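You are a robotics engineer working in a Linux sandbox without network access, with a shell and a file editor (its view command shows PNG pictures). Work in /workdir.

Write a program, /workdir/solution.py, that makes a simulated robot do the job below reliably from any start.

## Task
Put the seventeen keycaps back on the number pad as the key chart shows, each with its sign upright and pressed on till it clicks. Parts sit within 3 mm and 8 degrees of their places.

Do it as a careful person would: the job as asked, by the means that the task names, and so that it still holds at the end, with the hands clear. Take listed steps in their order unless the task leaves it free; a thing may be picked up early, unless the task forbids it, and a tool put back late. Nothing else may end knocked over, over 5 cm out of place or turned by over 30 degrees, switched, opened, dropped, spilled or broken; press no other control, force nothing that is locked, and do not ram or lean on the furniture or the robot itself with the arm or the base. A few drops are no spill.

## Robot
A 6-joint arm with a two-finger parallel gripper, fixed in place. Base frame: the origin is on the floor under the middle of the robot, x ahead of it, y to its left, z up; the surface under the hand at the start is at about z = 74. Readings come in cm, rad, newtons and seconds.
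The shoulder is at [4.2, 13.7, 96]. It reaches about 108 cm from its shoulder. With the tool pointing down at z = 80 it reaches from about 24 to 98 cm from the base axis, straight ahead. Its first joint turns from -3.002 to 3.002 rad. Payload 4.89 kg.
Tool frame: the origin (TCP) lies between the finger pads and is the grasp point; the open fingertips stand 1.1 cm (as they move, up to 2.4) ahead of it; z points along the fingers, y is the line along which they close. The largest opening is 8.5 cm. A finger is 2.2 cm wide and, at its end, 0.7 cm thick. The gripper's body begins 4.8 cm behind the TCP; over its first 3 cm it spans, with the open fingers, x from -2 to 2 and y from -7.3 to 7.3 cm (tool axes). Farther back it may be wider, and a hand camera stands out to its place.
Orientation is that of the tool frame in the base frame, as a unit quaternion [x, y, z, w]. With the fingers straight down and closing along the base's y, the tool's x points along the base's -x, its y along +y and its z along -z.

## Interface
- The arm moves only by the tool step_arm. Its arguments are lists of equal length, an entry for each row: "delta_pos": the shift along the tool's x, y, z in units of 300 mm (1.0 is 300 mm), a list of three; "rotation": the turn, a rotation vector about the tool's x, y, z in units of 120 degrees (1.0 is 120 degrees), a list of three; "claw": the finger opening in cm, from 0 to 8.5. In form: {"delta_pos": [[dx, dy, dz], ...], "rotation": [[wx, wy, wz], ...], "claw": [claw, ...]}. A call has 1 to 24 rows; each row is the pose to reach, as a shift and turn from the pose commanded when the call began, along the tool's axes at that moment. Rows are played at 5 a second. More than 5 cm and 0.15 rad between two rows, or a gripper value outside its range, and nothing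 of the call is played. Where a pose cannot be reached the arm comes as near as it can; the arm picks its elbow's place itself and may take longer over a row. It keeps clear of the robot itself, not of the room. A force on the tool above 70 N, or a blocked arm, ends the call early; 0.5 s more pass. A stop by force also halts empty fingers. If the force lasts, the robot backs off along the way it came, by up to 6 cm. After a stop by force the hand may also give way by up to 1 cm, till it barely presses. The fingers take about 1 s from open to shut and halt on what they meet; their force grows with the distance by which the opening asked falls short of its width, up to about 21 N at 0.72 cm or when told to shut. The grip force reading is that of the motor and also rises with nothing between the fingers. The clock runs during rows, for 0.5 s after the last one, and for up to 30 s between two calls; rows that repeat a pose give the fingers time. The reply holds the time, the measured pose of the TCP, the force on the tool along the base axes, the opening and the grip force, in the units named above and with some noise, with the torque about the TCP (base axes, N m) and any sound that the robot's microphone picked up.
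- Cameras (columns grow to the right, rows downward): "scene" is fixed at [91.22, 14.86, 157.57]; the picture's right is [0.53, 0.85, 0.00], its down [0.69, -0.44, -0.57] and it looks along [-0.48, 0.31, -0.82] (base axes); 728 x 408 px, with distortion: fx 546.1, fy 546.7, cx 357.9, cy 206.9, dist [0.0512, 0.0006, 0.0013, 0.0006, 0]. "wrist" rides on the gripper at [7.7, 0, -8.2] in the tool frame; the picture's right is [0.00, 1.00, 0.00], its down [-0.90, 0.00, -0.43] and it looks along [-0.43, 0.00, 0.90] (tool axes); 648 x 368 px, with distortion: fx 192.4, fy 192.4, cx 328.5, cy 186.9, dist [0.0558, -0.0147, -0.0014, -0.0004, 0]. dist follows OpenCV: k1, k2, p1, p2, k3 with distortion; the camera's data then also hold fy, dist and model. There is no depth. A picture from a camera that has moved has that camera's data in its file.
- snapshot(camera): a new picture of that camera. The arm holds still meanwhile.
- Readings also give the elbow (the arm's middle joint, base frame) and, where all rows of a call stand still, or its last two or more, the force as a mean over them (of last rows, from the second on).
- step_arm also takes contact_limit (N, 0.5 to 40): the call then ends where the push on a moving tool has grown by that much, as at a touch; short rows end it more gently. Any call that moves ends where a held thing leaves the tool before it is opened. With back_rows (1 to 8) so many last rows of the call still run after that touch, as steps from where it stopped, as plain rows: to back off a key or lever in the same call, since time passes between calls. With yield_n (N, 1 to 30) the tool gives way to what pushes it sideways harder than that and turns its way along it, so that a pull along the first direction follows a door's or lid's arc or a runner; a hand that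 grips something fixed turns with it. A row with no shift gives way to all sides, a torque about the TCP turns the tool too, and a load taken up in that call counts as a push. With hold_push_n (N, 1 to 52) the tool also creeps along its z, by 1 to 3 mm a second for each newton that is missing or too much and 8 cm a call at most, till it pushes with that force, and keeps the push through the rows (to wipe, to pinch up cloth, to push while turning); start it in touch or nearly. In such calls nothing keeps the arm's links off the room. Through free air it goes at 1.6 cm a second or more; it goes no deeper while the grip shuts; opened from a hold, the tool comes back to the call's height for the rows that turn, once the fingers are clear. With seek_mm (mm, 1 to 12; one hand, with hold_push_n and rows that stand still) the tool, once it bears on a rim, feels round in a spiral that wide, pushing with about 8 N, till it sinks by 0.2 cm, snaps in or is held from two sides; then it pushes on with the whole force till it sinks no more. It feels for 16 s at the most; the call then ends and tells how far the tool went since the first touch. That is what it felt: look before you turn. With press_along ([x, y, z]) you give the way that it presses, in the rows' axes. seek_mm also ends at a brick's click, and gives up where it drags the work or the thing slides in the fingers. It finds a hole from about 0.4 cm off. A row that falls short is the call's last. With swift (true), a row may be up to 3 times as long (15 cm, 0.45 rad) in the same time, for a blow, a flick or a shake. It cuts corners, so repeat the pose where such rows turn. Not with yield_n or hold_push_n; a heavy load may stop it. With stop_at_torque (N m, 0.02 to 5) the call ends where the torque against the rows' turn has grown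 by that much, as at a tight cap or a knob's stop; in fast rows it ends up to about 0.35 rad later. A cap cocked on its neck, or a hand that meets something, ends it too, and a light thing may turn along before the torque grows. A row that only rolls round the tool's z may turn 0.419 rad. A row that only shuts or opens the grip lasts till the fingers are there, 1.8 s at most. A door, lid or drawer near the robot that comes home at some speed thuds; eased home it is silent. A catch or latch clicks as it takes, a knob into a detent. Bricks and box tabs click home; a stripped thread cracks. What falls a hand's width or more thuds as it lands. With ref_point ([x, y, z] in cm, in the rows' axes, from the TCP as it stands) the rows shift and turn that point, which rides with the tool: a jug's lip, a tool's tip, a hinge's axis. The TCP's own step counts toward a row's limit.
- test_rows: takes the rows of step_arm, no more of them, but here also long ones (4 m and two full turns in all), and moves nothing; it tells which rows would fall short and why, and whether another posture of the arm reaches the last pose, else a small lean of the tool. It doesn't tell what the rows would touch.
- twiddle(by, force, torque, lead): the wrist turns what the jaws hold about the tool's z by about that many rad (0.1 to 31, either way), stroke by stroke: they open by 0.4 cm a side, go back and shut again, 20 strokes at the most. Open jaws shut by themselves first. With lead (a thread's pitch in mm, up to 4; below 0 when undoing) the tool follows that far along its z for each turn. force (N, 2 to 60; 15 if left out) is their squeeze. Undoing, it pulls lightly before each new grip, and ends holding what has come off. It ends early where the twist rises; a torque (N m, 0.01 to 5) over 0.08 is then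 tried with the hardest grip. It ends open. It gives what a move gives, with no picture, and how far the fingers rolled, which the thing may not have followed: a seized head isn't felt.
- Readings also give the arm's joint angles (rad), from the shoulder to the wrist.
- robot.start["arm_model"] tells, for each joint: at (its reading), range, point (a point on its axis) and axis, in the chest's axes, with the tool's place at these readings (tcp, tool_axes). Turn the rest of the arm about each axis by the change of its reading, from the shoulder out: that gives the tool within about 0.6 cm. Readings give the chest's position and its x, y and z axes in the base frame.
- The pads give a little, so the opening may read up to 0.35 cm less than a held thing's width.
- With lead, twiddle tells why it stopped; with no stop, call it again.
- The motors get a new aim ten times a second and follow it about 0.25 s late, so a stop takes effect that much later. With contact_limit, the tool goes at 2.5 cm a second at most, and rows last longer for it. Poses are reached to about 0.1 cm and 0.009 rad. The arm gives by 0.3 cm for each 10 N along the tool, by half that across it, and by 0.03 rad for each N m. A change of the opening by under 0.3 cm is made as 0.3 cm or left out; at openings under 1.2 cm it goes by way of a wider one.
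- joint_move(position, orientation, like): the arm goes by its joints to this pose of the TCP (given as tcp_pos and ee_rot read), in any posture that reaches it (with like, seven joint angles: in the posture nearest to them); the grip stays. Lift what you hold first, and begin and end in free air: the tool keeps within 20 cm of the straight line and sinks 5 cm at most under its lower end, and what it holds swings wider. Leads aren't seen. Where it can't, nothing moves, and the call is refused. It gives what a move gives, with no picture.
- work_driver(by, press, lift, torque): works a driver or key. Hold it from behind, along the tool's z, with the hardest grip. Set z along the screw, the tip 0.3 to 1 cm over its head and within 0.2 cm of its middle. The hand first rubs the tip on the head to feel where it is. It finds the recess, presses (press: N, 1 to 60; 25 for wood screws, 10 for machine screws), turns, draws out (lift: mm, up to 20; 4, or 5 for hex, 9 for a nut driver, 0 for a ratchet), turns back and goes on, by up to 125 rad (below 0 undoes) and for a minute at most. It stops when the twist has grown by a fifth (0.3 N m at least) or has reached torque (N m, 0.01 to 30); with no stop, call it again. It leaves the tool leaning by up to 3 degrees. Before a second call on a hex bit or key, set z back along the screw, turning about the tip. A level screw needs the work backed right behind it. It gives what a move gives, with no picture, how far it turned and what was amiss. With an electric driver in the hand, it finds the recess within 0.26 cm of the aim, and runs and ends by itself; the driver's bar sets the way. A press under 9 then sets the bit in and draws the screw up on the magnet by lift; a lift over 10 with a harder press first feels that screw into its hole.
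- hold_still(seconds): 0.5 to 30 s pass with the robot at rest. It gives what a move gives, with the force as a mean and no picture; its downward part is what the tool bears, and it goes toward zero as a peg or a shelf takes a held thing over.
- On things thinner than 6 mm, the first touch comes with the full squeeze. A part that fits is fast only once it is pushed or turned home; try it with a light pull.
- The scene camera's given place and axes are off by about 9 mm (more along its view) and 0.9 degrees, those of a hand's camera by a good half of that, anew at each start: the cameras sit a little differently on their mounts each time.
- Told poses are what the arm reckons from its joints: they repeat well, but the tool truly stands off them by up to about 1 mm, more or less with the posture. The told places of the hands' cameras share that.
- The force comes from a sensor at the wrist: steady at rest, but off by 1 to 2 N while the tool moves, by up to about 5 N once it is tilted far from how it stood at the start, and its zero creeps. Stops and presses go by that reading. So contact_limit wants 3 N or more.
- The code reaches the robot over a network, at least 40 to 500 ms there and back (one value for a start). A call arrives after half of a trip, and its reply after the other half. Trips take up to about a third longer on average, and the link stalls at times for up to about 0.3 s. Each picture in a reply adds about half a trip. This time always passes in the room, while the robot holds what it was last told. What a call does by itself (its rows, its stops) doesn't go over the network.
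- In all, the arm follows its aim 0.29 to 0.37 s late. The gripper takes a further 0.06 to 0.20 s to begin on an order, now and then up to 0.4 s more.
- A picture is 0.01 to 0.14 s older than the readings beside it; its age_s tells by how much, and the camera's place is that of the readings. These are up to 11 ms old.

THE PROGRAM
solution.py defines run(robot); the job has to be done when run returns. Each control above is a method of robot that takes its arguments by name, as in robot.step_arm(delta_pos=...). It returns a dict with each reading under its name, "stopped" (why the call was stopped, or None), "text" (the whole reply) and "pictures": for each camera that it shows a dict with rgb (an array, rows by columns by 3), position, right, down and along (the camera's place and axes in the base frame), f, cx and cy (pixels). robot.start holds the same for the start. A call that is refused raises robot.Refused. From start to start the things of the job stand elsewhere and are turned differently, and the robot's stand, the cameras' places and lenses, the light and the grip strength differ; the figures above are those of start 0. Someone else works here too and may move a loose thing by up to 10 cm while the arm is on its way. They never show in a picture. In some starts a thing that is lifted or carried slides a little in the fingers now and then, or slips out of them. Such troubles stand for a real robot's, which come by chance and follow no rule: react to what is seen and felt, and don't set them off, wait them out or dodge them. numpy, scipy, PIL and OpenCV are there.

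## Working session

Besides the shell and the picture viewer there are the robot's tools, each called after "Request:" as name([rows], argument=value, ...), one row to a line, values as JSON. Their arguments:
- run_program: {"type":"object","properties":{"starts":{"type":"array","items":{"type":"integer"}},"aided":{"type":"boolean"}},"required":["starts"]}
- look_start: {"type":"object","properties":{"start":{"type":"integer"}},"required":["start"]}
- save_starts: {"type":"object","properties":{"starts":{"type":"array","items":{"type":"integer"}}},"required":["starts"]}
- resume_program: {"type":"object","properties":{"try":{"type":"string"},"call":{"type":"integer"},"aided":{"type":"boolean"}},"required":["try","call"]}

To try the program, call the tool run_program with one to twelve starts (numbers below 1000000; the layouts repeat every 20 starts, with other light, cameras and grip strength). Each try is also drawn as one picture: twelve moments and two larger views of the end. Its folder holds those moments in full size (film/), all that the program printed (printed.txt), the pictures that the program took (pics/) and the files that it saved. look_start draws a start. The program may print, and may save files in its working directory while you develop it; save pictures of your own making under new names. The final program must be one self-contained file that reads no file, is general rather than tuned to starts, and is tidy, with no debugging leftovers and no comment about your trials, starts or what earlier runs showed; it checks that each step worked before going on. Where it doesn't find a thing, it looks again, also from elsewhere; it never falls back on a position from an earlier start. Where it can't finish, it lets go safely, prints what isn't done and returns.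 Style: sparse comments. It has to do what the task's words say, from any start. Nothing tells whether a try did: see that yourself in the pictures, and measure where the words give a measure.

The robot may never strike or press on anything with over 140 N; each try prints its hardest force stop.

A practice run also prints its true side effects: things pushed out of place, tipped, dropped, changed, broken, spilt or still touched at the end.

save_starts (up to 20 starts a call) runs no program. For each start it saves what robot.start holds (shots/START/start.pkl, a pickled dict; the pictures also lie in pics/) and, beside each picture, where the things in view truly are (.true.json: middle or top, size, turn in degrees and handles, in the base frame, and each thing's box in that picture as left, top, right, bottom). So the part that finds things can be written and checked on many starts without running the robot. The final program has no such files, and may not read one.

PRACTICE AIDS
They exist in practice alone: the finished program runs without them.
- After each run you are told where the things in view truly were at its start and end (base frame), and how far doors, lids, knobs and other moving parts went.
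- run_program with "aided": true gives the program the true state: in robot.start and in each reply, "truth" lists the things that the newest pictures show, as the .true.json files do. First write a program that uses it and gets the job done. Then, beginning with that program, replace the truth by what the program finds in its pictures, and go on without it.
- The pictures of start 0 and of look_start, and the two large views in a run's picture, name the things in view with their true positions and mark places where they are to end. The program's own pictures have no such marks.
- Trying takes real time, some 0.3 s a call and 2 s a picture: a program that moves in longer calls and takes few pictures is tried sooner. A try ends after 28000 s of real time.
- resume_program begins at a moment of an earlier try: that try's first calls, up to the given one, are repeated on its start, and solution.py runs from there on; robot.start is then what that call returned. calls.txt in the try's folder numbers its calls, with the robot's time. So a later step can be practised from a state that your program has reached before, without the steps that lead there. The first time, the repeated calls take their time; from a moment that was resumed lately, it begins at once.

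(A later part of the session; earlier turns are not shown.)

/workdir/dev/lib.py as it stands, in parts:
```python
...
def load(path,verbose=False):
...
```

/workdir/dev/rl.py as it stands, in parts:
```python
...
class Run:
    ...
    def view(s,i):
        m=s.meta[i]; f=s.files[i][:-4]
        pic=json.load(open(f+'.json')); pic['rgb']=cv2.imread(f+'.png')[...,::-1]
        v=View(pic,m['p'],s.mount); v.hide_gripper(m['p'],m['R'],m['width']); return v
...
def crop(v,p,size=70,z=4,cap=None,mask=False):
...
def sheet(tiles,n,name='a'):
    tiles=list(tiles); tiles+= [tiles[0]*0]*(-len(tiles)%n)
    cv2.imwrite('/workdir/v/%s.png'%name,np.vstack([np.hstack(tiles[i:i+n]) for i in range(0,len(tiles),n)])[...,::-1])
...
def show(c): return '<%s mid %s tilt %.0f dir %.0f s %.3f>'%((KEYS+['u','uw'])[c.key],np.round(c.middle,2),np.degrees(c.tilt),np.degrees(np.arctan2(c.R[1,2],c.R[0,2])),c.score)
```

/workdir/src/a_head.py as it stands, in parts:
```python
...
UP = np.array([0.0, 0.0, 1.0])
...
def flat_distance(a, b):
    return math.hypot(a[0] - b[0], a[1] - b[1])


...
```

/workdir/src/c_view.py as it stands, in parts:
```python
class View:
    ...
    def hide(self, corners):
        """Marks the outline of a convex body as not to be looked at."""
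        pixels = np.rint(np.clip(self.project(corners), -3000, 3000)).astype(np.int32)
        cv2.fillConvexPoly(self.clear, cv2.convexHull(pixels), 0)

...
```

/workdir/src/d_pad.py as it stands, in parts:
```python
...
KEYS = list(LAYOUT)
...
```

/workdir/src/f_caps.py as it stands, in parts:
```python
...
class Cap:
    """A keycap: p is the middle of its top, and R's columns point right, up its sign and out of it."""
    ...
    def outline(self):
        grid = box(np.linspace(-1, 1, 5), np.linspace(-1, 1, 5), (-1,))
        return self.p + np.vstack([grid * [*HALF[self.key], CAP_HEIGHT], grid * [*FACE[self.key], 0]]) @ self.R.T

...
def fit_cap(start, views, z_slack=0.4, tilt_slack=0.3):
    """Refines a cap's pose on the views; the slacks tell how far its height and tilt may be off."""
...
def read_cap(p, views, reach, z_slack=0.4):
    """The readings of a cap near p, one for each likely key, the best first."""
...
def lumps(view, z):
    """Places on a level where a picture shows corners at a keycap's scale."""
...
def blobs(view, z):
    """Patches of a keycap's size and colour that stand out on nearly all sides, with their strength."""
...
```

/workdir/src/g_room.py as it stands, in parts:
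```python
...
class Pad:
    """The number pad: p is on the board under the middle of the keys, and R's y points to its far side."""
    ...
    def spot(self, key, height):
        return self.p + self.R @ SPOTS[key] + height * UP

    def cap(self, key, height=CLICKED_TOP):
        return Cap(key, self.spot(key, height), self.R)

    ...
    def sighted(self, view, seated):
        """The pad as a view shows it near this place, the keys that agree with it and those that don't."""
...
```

```bash
cd /workdir && cat > dev/brief.py <<'E'
import re,sys
L=open('runs/%s/trace.txt'%sys.argv[1].replace('/','_start')).read().split('\n'); K='NL / * - 7 8 9 + 4 5 6 1 2 3 En 0 .'.split()
lo,hi=(int(x) for x in sys.argv[2:4]) if len(sys.argv)>3 else (0,99999)
rows=[]
for i,l in enumerate(L):
    s=l.strip(); top=not l.startswith(' ')
    if top and '->' not in s: rows.append([i,'%d %s'%(i,K[int(s.split()[1])] if s.startswith('put_on') else s)]); continue
    a=None
    if m:=re.match(r'(examine|circle)-> <(.*?) \[([^\]]*)\] tilt (\S+)',s): a='%s:%s@%s t%s'%(m[1][0],m[2],','.join('%.0f'%float(x) for x in m[3].split()[:2]),m[4])
    elif s.startswith('circle '): a='o'
    elif m:=re.match(r'pick .*<G .* w (\S+) lean (\S+) bite (\S+) shift (\S+) land \[(\S+) (\S+)\]',s): a='G' if m[2]=='0.00' and m[3]=='0.40' else 'G(%s,%s,%.1f)'%(m[2],m[3],float(m[6]))
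    elif s.startswith('choose_grasp-> None'): a='noG'
    elif s in('pick-> False','press-> False','place-> False') or s.startswith(('carry-> False','pad_stays-> False')): a='!'+s.split('-')[0]
    elif s=='press-> True': a='DONE'
    elif s.split(' ')[0] in('set_down','search_near','DROP','follow_pad'): a=s.split(' ')[0][:6]
    elif 'left the tool' in s: a='SLIP'
    if a: rows[-1].append(a)
for r in rows:
    t=' '.join(r[1:]).replace('DROP !carry !place search','DROP')
    if lo<=r[0]<hi and not re.fullmatch(r'\d+ \S+ e:.*? t0 G DONE',t) and len(r)>2: print(t)
E
python3 dev/brief.py 013/17
```

```text
69 5 e:5@48,54 t0 G DROP o c:5@55,55 t36
100 5 o c:5@55,55 t152 G(2.10,0.75,1.0) set_do
121 6 e:6@57,46 t0 G DROP o c:6@59,48 t179
153 6 o c:6@59,48 t179 G(-2.35,0.75,1.0) set_do
173 5 o c:5@64,53 t94 G(1.35,0.75,1.0) set_do
193 5 o c:5@64,58 t94 G(1.60,0.75,1.0) set_do
210 0 o c:0@52,66 t3 G(-0.25,0.75,0.0) set_do
232 0 e:0@64,58 t0 G DROP
252 0 e:0@59,54 t15 G(-0.25,0.75,0.0) set_do
306 6 o c:6@63,49 t96 G(-1.10,0.75,0.2) set_do
325 6 e:6@62,53 t0 G
353 6 e:6@56,56 t25 G(-0.85,0.50,0.0) set_do
373 5 o c:5@67,54 t95 G(1.35,0.75,1.0) set_do
426 1 e:1@63,45 t0 G DROP
485 3 e:3@40,55 t0 G DROP o c:3@49,52 t177
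519 3 o c:3@49,52 t178 G(2.10,0.50,1.0) set_do
540 3 o c:3@46,59 t94 G(-0.85,0.75,0.1) set_do
597 - e:-@68,48 t0 G
627 - e:-@58,59 t31 G(-0.45,0.75,0.0) !pick
641 - e:-@58,59 t32 G(0.45,0.75,0.0) SLIP !pick
658 - e:-@58,60 t2 G(0.00,0.75,0.0) set_do
675 - e:-@64,53 t0 G !pad_stays follow DONE
717 + e:+@71,58 t0 G DROP o o
753 NL e:Num Lock@42,46 t22 G(0.25,0.75,0.0) set_do
774 NL e:Num Lock@48,50 t0 G DROP o c:5@49,58 t94 o
814 NL o c:+@63,58 t93 G(1.35,0.75,1.0) set_do
845 + o c:+@64,53 t94 G(1.35,0.75,1.0) set_do
863 + o c:+@69,55 t93 G(1.35,0.75,1.0) set_do
885 + o c:+@64,53 t93 G(-1.10,0.75,0.2) set_do
940 En e:Enter@70,66 t0 G(-0.25,0.75,0.0) set_do
958 En e:Enter@64,65 t0 G DROP
977 En e:Enter@62,61 t0 G !pick
990 En e:Enter@62,61 t0 G !pick
1005 En e:Enter@62,61 t0 G(-0.45,0.75,0.0) !pick
1019 NL o search
1028 NL o search o o
1051 * o c:*@75,52 t1 G(0.00,0.75,0.0) set_do
1072 * e:*@64,53 t0 G DROP o c:*@56,54 t31
1106 * o search o o c:*@55,57 t151
1142 * o c:*@55,57 t155 G(-2.35,0.15,1.0) !pick
1163 * o search o o
1189 8 e:8@69,71 t30 G(-0.85,0.75,0.1) set_do
1208 8 e:8@62,66 t0 G DROP o o
1247 8 e:8@60,66 t0 G !place set_do
1290 8 e:8@64,53 t0 G !carry !place set_do
1315 8 e:8@64,53 t0 G !carry !place set_do
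```

```bash
cd /workdir && for s in 2 3 4 6 9 12 19; do echo "== $s"; python3 dev/brief.py 013/$s | grep "!\|noG\|search\|follow\|o o" | cut -c1-110; done
```

```text
== 2
499 . e:.@56,47 t0 G !pick
512 . e:.@56,47 t0 G !pick
863 1 o c:1@73,64 t3 G(0.25,0.75,0.0) !pick
== 3
1108 * e:*@74,56 t0 G DROP o o
1221 / e:/@41,59 t0 G !pad_stays follow !pad_stays follow !pad_stays follow DONE
== 4
734 * e:*@62,55 t0 G DROP o o c:*@51,61 t98
== 6
127 6 o search o c:2@49,-58 t95
266 3 o c:3@45,-65 t35 G(-0.65,0.75,0.0) !pick
1064 / e:/@65,-46 t0 G DROP o o
1100 * e:*@21,-52 t0 G DROP o o
1219 / o c:/@51,-63 t95 G(1.85,0.15,1.0) !pick
1234 / o c:/@51,-63 t95 G(-1.85,0.15,1.0) !pick
1250 / o c:/@51,-63 t94 G(1.35,0.15,1.0) !pick
== 9
361 3 e:3@11,61 t0 G DROP o o
732 6 o c:6@26,69 t96 G(-2.10,0.75,1.0) !pick
823 NL e:Num Lock@7,89 t4 G(0.65,0.15,0.1) !pick
842 NL e:Num Lock@6,88 t0 G(-0.65,0.15,0.0) !pick
859 NL e:Num Lock@5,89 t28 G(-0.85,0.15,0.0) !pick
879 NL e:Num Lock@6,89 t1 G(0.65,0.75,0.1) !pick
== 12
453 NL e:Num Lock@6,73 t0 G DROP o o c:Num Lock@7,77 t179
917 / e:/@-8,69 t0 G DROP o o
== 19
69 6 o c:6@45,53 t97 G(-1.85,0.15,1.0) !pick
85 6 o c:6@45,53 t96 G(1.60,0.15,1.0) !pick
100 6 o c:6@45,53 t98 G(1.60,0.15,1.0) !pick
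115 6 o c:6@45,53 t98 G(2.10,0.15,1.0) !pick
164 5 o c:5@44,43 t28 G(0.25,0.75,0.0) !pick
179 5 o c:5@44,43 t29 G(-0.25,0.75,0.0) !pick
276 1 o c:1@45,48 t171 G(-2.60,0.50,1.1) !pick
315 1 o c:1@36,50 t2 G(0.00,0.75,0.0) !pick
335 1 o search
645 - o c:-@46,56 t124 G(2.10,0.75,1.0) !pick
665 - o c:-@46,56 t124 G(-2.10,0.75,1.0) !pick
685 - o c:-@46,56 t122 G(1.60,0.75,1.0) !pick
702 - o c:-@46,56 t123 G(-1.60,0.75,1.0) !pick
770 2 e:2@38,47 t0 G(0.00,0.75,0.0) !pick
784 2 e:2@38,47 t0 G(0.00,0.75,0.0) !pick
799 2 e:2@38,47 t0 G(0.45,0.75,0.0) !pick
1022 * e:*@54,48 t0 G DROP o o
```

```bash
cd /workdir && sed -n '628,658p;978,990p' runs/013_start17/trace.txt | grep -v "read_cap\|choose_grasp" | cut -c1-170
```

```text
put_on  3
  examine  <- [57.99 59.53 77.97] tilt 0 yaw -0.3 s 0.00/0>
    v131 truth minus keycap [57.9, 59.5, 77.5] -7.0 30 [76.3, 78.6]
    v132 truth minus keycap [57.9, 59.5, 77.5] -7.0 30 [76.3, 78.6]
  examine-> <- [57.83 59.24 77.97] tilt 31 yaw -3.1 s 0.78/2>
  v133 truth minus keycap [57.9, 59.5, 77.5] -7.0 30 [76.3, 78.6]
  pick  <- [57.83 59.24 77.97] tilt 31 yaw -3.1 s 0.78/2> <G - w 1.8 lean -0.45 bite 0.75 shift 0.0 land [-0.450 0.000]>
    c569 t1129 [58.41 57.45 82.2 ] F [-2.8, 1.0, 0.7] w 2.81 
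    c570 t1132 [58.21 58.51 79.95] F [-3.0, 0.1, 1.2] w 2.81 stopped in row 7: the force on the tool changed by as much a
    c571 t1133 [58.36 57.79 81.54] F [-3.2, 0.7, 0.4] w 2.81 
  pick-> False
put_on  3
  examine  <- [57.83 59.24 77.97] tilt 31 yaw -3.1 s 0.78/2>
    v134 truth minus keycap [57.9, 59.5, 77.5] -6.0 29 [76.3, 78.6]
    v135 truth minus keycap [57.9, 59.5, 77.5] -6.0 29 [76.3, 78.6]
  examine-> <- [57.83 59.24 78.06] tilt 32 yaw -2.5 s 0.97/2>
  v136 truth minus keycap [57.9, 59.5, 77.5] -6.0 29 [76.3, 78.6]
  pick  <- [57.83 59.24 78.06] tilt 32 yaw -2.5 s 0.97/2> <G - w 1.8 lean 0.45 bite 0.75 shift 0.0 land [0.450 0.000]>
    c578 t1146 [58.23 57.54 82.29] F [-3.1, 0.7, 0.4] w 2.81 
    c579 t1148 [58.1  58.56 79.95] F [-3.1, -0.1, 1.7] w 2.81 
    c580 t1149 [58.12 58.54 79.94] F [-2.6, 0.6, 1.6] w 2.81 
    c581 t1151 [58.18 58.4  80.14] F [-2.9, 0.6, 1.8] w 0.0 stopped in row 3: the held thing left the tool; the commande
    c582 t1153 [58.17 58.42 80.11] F [-2.8, 0.1, 1.0] w 2.81 
    c583 t1154 [58.27 57.86 81.51] F [-3.2, 1.0, 0.1] w 2.81 
  pick-> False
put_on  14
  examine  <Enter [62.17 60.96 75.45] tilt 15 yaw -74.3 s 0.89/1>
    v211 truth enter keycap [62.0, 60.9, 75.1] -75.0 0 [74.5, 75.6]
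    v212 truth enter keycap [62.0, 60.9, 75.1] -75.0 0 [74.5, 75.6]
  examine-> <Enter [62.15 60.93 75.68] tilt 0 yaw -75.1 s 0.86/0>
  pick  <Enter [62.15 60.93 75.68] tilt 0 yaw -75.1 s 0.86/0> <G Enter w 1.8 lean 0.00 bite 0.40 shift 0.0 land [0.000 0.000]>
    c878 t1836 [62.16 60.93 80.87] F [-1.0, -1.6, 1.0] w 2.81 
    c879 t1838 [62.18 60.93 78.79] F [-1.1, -1.0, 1.9] w 2.81 stopped in row 7: the force on the tool changed by as much a
    c880 t1839 [62.19 60.9  80.87] F [-1.4, -0.7, 0.5] w 2.81 
  pick-> False
```

```bash
cd /workdir && F='grep -v "read_cap\|choose_grasp"'; sed -n '500,511p' runs/013_start2/trace.txt | grep -v "read_cap\|choose_grasp\|examine " | cut -c1-150; sed -n '864,885p' runs/013_start2/trace.txt | grep -v "choose_grasp\|fit_body" | cut -c1-190; echo; sed -n '1222,1275p' runs/013_start3/trace.txt | grep "pad_stays\|follow\|place\|c1[0-9]* .*stopped\|fit_cap" | cut -c1-150; python3 - <<'E'
import pickle,numpy as np
for s in (3,17):
  m=pickle.load(open('/workdir/runs/013_start%d/views.pkl'%s,'rb')); last=None
  for i,v in enumerate(m):
    if not v['pad']: continue
    t=[ (t['centre'],t.get('yaw')) for t in v['truth'] if t['name']=='number pad']
    cur=(np.round(v['pad'][0],2).tolist(),round(np.degrees(v['pad'][1]),2),t[0] if t else (last and last[2]))
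    if cur!=last: print(s,i,v['tag'][-2:],cur)
    last=cur
E
```

```text
put_on  16
    v90 truth lock keycap [47.2, 54.6, 77.2] 0.0 0 [76.6, 77.7]
    v91 truth lock keycap [47.2, 54.6, 77.2] 0.0 0 [76.6, 77.7]
  examine-> <. [56.09 46.65 75.57] tilt 0 yaw -19.7 s 0.90/0>
  pick  <. [56.09 46.65 75.57] tilt 0 yaw -19.7 s 0.90/0> <G . w 1.8 lean 0.00 bite 0.40 shift 0.0 land [0.000 0.000]>
    c421 t862 [56.06 46.71 80.68] F [0.4, 0.1, -0.1] w 2.8 
    c422 t864 [56.09 46.65 78.34] F [0.1, -0.8, 0.7] w 2.8 stopped in row 8: the force on the tool changed by as much a
    c423 t865 [56.08 46.62 80.7 ] F [0.3, -0.4, -0.8] w 2.8 
put_on  11
  circle  [73.25 64.1  75.02] [11 11]
    v139 truth one keycap [73.4, 63.8, 74.6] -68.0 0 [74.0, 75.1]
    v140 truth one keycap [73.4, 63.8, 74.6] -68.0 0 [74.0, 75.1]
    v141 truth one keycap [73.4, 63.8, 74.6] -68.0 0 [74.0, 75.1]
    v142 truth one keycap [73.4, 63.8, 74.6] -68.0 0 [74.0, 75.1]
  circle-> <1 [73.42 63.75 75.09] tilt 3 yaw 22.5 s 0.00/0>
  v143 truth one keycap [73.4, 63.8, 74.6] -68.0 0 [74.0, 75.1]
  pick  <1 [73.42 63.75 75.09] tilt 3 yaw 22.5 s 0.00/0> <G 1 w 1.8 lean 0.25 bite 0.75 shift 0.0 land [0.250 0.000]>
    c700 t1389 [74.18 61.98 80.88] F [-0.6, 0.9, -1.1] w 2.8 
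    c701 t1392 [73.66 63.15 77.07] F [0.1, -0.3, 0.2] w 2.8 stopped in row 10: the force on the tool changed by as much 
    c702 t1394 [74.08 62.05 80.94] F [0.5, 0.8, -1.5] w 2.8 
  pick-> False
put_on  11
  examine  <1 [73.42 63.75 75.09] tilt 3 yaw 22.5 s 0.00/0>
    v144 truth one keycap [73.4, 63.8, 74.6] -68.0 0 [74.0, 75.1]
    v145 truth one keycap [73.4, 63.8, 74.6] -68.0 0 [74.0, 75.1]
    read_cap-> [<1 [73.44 63.75 75.12] tilt 2 yaw -68.2 s 0.95/2> <Num Lock [73.14 64.48 74.85] tilt 28 yaw 21.8 s 0.56/2> <3 [73.4  63.78 75.1 ] tilt 18 yaw -68.1 s 0.51/2>] <- [73.42 63.75
  examine-> <1 [73.44 63.74 75.12] tilt 0 yaw -68.2 s 0.95/0>

  place 
    pad_stays-> False <-  v241
    follow_pad 
    pad_stays-> False <-  v244
    follow_pad 
    pad_stays-> False <-  v247
    follow_pad 
  place-> True
  fit_cap-> </ [49.14 64.65 77.77] tilt 1 yaw 2.3 s 0.75/1> <- </ [49.07 64.62 77.77] tilt 0 yaw -0.1 s 0.00/0> [v250]
    c1103 t2593 [49.09 64.71 80.21] F [0.9, -1.2, 0.5] w 0.0 stopped in row 7: the force on the tool changed by as much a
3 1 ['calibrate_camera'] ([49.76, 60.74, 74.5], np.float64(0.25), None)
3 7 ['calibrate_camera', 'touch_board'] ([50.02, 60.8, 74.5], np.float64(-0.08), None)
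3 8 ['locate_chart'] ([50.02, 60.8, 74.41], np.float64(-0.08), None)
17 1 ['calibrate_camera'] ([55.1, 55.46, 74.5], np.float64(-0.24), None)
17 7 ['calibrate_camera', 'touch_board'] ([55.12, 55.73, 74.5], np.float64(-0.26), None)
17 8 ['locate_chart'] ([55.12, 55.73, 74.61], np.float64(-0.26), None)
17 145 ['put_on', 'place'] ([55.32, 55.87, 74.61], np.float64(0.46), None)
```

```bash
cd /workdir && cat > dev/t22.py <<'E'
import re,sys
for a in '3:1108 4:734 6:1064 6:1100 9:361 12:453 12:917 19:1022 17:717 17:1208'.split():
    s,l=a.split(':'); L=open('runs/013_start%s/trace.txt'%s).read().split('\n'); i=int(l)+1; out=[]; truth=None
    while i<len(L) and L[i].startswith(' '):
        x=L[i].strip()
        if x.startswith('search_near '): out.append('at '+x[12:])
        if out and (m:=re.match(r'v(\d+) truth (\w+) keycap (.*) \[',x)) and truth is None: truth=m[0]
        if out and x.startswith('circle '): out.append('o'+re.search(r'\[[^\]]*\]',x)[0])
        i+=1
    print(a,truth,*out)
E
python3 dev/t22.py; python3 -c "
import json;print([ (t['name'],t.get('size')) for t in json.load(open(__import__('glob').glob('/workdir/shots/0/pics/*scene.true.json')[0])) if 'keycap' not in t['name']])"
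```

```text
3:1108 v209 truth star keycap [53.0, 63.5, 78.3] -20.0 0 [ at  [52.68 63.73 81.59] o[52.88 64.61 78.64] o[49.3  76.53 75.61]
4:734 v132 truth star keycap [50.5, 61.0, 75.3] 177.0 95 [ at  [44.27 57.85 81.18] o[43.08 51.91 77.7 ] o[50.59 61.02 75.67]
6:1064 v207 truth slash keycap [54.4, -68.7, 75.3] 144.0 95 [ at  [ 48.23 -66.72  81.76] o[ 66.51 -75.5   75.72] o[ 27.01 -56.25  75.72]
6:1100 v220 truth star keycap [37.7, -64.7, 75.1] -168.0 0 [ at  [ 38.   -64.63  79.68] o[ 47.26 -82.51  75.72] o[ 28.76 -81.01  75.72]
9:361 v69 truth three keycap [19.1, 67.2, 78.3] -17.0 0 [ at  [18.97 67.1  81.59] o[18.04 67.02 78.76] o[39.67 82.23 75.73]
12:453 v73 truth lock keycap [7.3, 77.4, 75.1] -162.0 180 [ at  [ 9.99 76.98 81.26] o[12.17 76.55 77.71] o[ 7.25 77.33 75.68]
12:917 v155 truth slash keycap [12.0, 78.3, 78.0] 0.0 72 [ at  [12.11 78.68 81.16] o[33.1  64.89 75.68] o[-6.43 85.93 75.68]
19:1022 v246 truth star keycap [45.2, 54.6, 77.2] -7.0 54 [ at  [45.5  54.39 82.86] o[41.61 66.01 75.66] o[56.36 66.26 75.66]
17:717 v149 truth plus keycap [62.8, 57.9, 75.3] -140.0 95 [ at  [59.48 56.13 81.54] o[56.69 70.7  75.81] o[79.13 51.94 75.81]
17:1208 v296 truth eight keycap [60.3, 65.7, 75.1] 8.0 0 [ at  [60.39 65.54 80.15] o[73.96 71.19 75.81] o[63.82 71.98 75.81]Traceback (most recent call last):
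  File "<string>", line 2, in <module>
    import json;print([ (t['name'],t.get('size')) for t in json.load(open(__import__('glob').glob('/workdir/shots/0/pics/*scene.true.json')[0])) if 'keycap' not in t['name']])
                                                                                                                                                                    ~^^^^^^^^
TypeError: string indices must be integers, not 'str'
```

```bash
cd /workdir && cat > dev/t23.py <<'E'
exec(open('dev/rl.py').read())
tiles=[]
for s,i,p in ((6,207,[54.4,-68.7,75.3]),(6,220,[37.7,-64.7,75.1]),(17,296,[60.3,65.7,75.1]),(12,155,[12,78.3,78]),(19,246,[45.2,54.6,77.2]),(17,149,[62.8,57.9,75.3])):
    r=Run('013_start%d'%s); p=np.array(p)
    for k in (i,i+1):
        v=r.view(k); tiles.append(crop(v,p,106,2,mask=True))
        b=[(round(float(st),2),round(flat_distance(q,p),1)) for st,q in blobs(v,75.7) if flat_distance(q,p)<3]
        l=[q for q in lumps(v,75.5) if flat_distance(q,p)<2.5]
        print(s,k,'blob',b,'lumps',len(l),[show(c) for q in l[:1] for c in read_cap(q,[v],1.9,0.05)[:1]], 'seated',sorted(r.meta[k]['seated']) if k==i else '')
sheet(tiles,6)
E
python3 dev/t23.py
```

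```text
6 207 blob [(0.42, 2.3)] lumps 1 ['<3 mid [ 54.04 -66.47  75.02] tilt 36 dir -173 s 0.937>'] seated [0, 3, 5, 6, 7, 8, 9, 10, 11, 14, 15, 16]
6 208 blob [(0.42, 2.5)] lumps 0 [] seated 
6 220 blob [(0.33, 0.2)] lumps 1 ['<* mid [ 37.72 -64.58  74.98] tilt 11 dir -147 s 0.956>'] seated [0, 3, 5, 6, 7, 8, 9, 10, 11, 14, 15, 16]
6 221 blob [(0.22, 0.1)] lumps 1 ['<* mid [ 37.81 -64.7   74.95] tilt 9 dir -171 s 0.964>'] seated 
17 296 blob [(0.43, 0.2)] lumps 1 ['<8 mid [60.36 65.73 74.96] tilt 8 dir -26 s 0.978>'] seated [3, 7, 11, 12, 13, 15, 16]
17 297 blob [(0.42, 0.1)] lumps 1 ['<8 mid [60.32 65.81 74.97] tilt 6 dir -107 s 0.969>'] seated 
12 155 blob [(0.31, 0.2)] lumps 0 [] seated [0, 3, 5, 6, 7, 9, 10, 11, 12, 13, 14, 15, 16]
12 156 blob [(0.41, 0.9)] lumps 0 [] seated 
19 246 blob [(0.39, 2.2), (0.3, 2.2)] lumps 2 ['<Num Lock mid [41.64 54.71 75.03] tilt 11 dir -28 s 0.858>'] seated [0, 5, 6, 7, 13, 14, 15]
19 247 blob [(0.43, 2.3), (0.32, 2.3)] lumps 2 ['<Num Lock mid [41.67 54.7  75.14] tilt 11 dir -31 s 0.866>'] seated 
17 149 blob [(0.4, 1.5)] lumps 1 ['<Num Lock mid [63.91 57.63 75.04] tilt 36 dir 54 s 0.730>'] seated [3, 11, 12, 13, 15, 16]
17 150 blob [(0.45, 1.3)] lumps 1 ['<Num Lock mid [64.32 58.32 75.14] tilt 50 dir -129 s 0.743>'] seated 
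```

View /workdir/v/a.png

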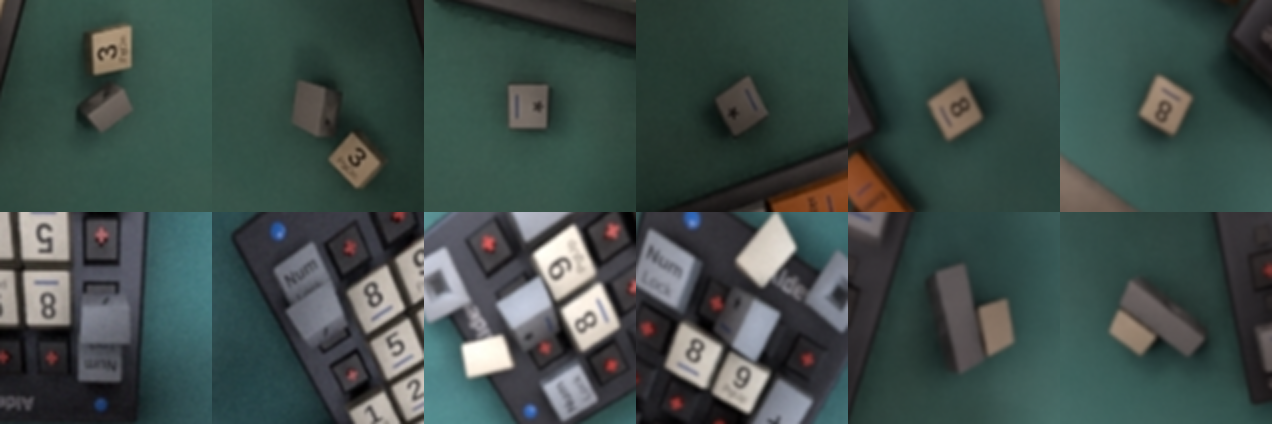

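```bash
cd /workdir && cat > dev/t24.py <<'E'
exec(open('dev/rl.py').read())
for run in sorted(glob.glob('runs/012_*'))+['runs/013_start17','runs/013_start3']:
    r=Run(run[5:]); out=[]
    for i,m in enumerate(r.meta):
        if m['tag'] and m['tag'][-1]=='place':
            pad=Pad(*m['pad']); key=int(np.argmin([flat_distance(pad.spot(k,0),m['p']) for k in range(17)]))
            v=r.view(i); v.hide(Cap(key,m['p']-2*UP,pad.R).outline())
            q,a,o=pad.sighted(v,m['seated']); out.append('%d'%round(100*flat_distance(q.spot(key,0),pad.spot(key,0)))+('' if len(a)>=6 else '/%d'%len(a)))
    print(run[5:],*out)
E
python3 dev/t24.py
```

```text
012_start0 3 1 3 5/3 8/5 2 10/4 2 3 4 1 7 5 8 8 6 3
012_start1 3 9 2 2 10/4 4 4 1 2 2 2 11 10/5 5 2 3 2
012_start10 2 2/5 3 5 4/4 5/4 2 1 3 7 0 1 1 3 1 3 6/3
012_start13 3/5 2 2 2 6 5 5 12/5 1 6 4 8 5 5 5 0 2
012_start16 2 2 4 2 3 1 5 3 4 1 3 6 1 7/3 2 5 1
012_start5 3 1 4 2 3 4 1 4 2 6/5 8/5 1 2 3 18/4 10/3
013_start17 6 4 6 20/5 20 19 18 21 4 1 4
013_start3 6/5 1/5 1 2 2 3 3 17/5 15 17 20 23/3 26 10 0/0 0/0 0/0
```

```bash
cd /workdir && cat > dev/t25.py <<'E'
exec(open('dev/rl.py').read())
r=Run('013_start3'); m=r.meta[241]; pad=Pad(*m['pad']); v=r.view(241); print(sorted(m['seated']))
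print([(KEYS[k],round(c.score,2),c.sights) for k in m['seated'] for c in [fit_cap(pad.cap(k),[v],0.01,0.02)]]); print(pad.sighted(v,m['seated'])[1:])
sheet([crop(r.view(i),pad.p+3*UP,240,2,mask=True) for i in (241,243)],2)
E
python3 dev/t25.py
```

```text
[0, 3, 4, 5, 6, 7, 9, 10, 11, 12, 13, 15, 16]
[('Num Lock', 0.0, 0), ('-', 0.48, 1), ('7', 0.0, 0), ('8', -0.08, 1), ('9', 0.0, 0), ('+', 0.0, 0), ('5', 0.95, 1), ('6', 0.0, 0), ('1', 0.0, 0), ('2', 0.0, 0), ('3', 0.0, 0), ('0', 0.0, 0), ('.', 0.0, 0)]
([], [1, 3, 5, 9])
```

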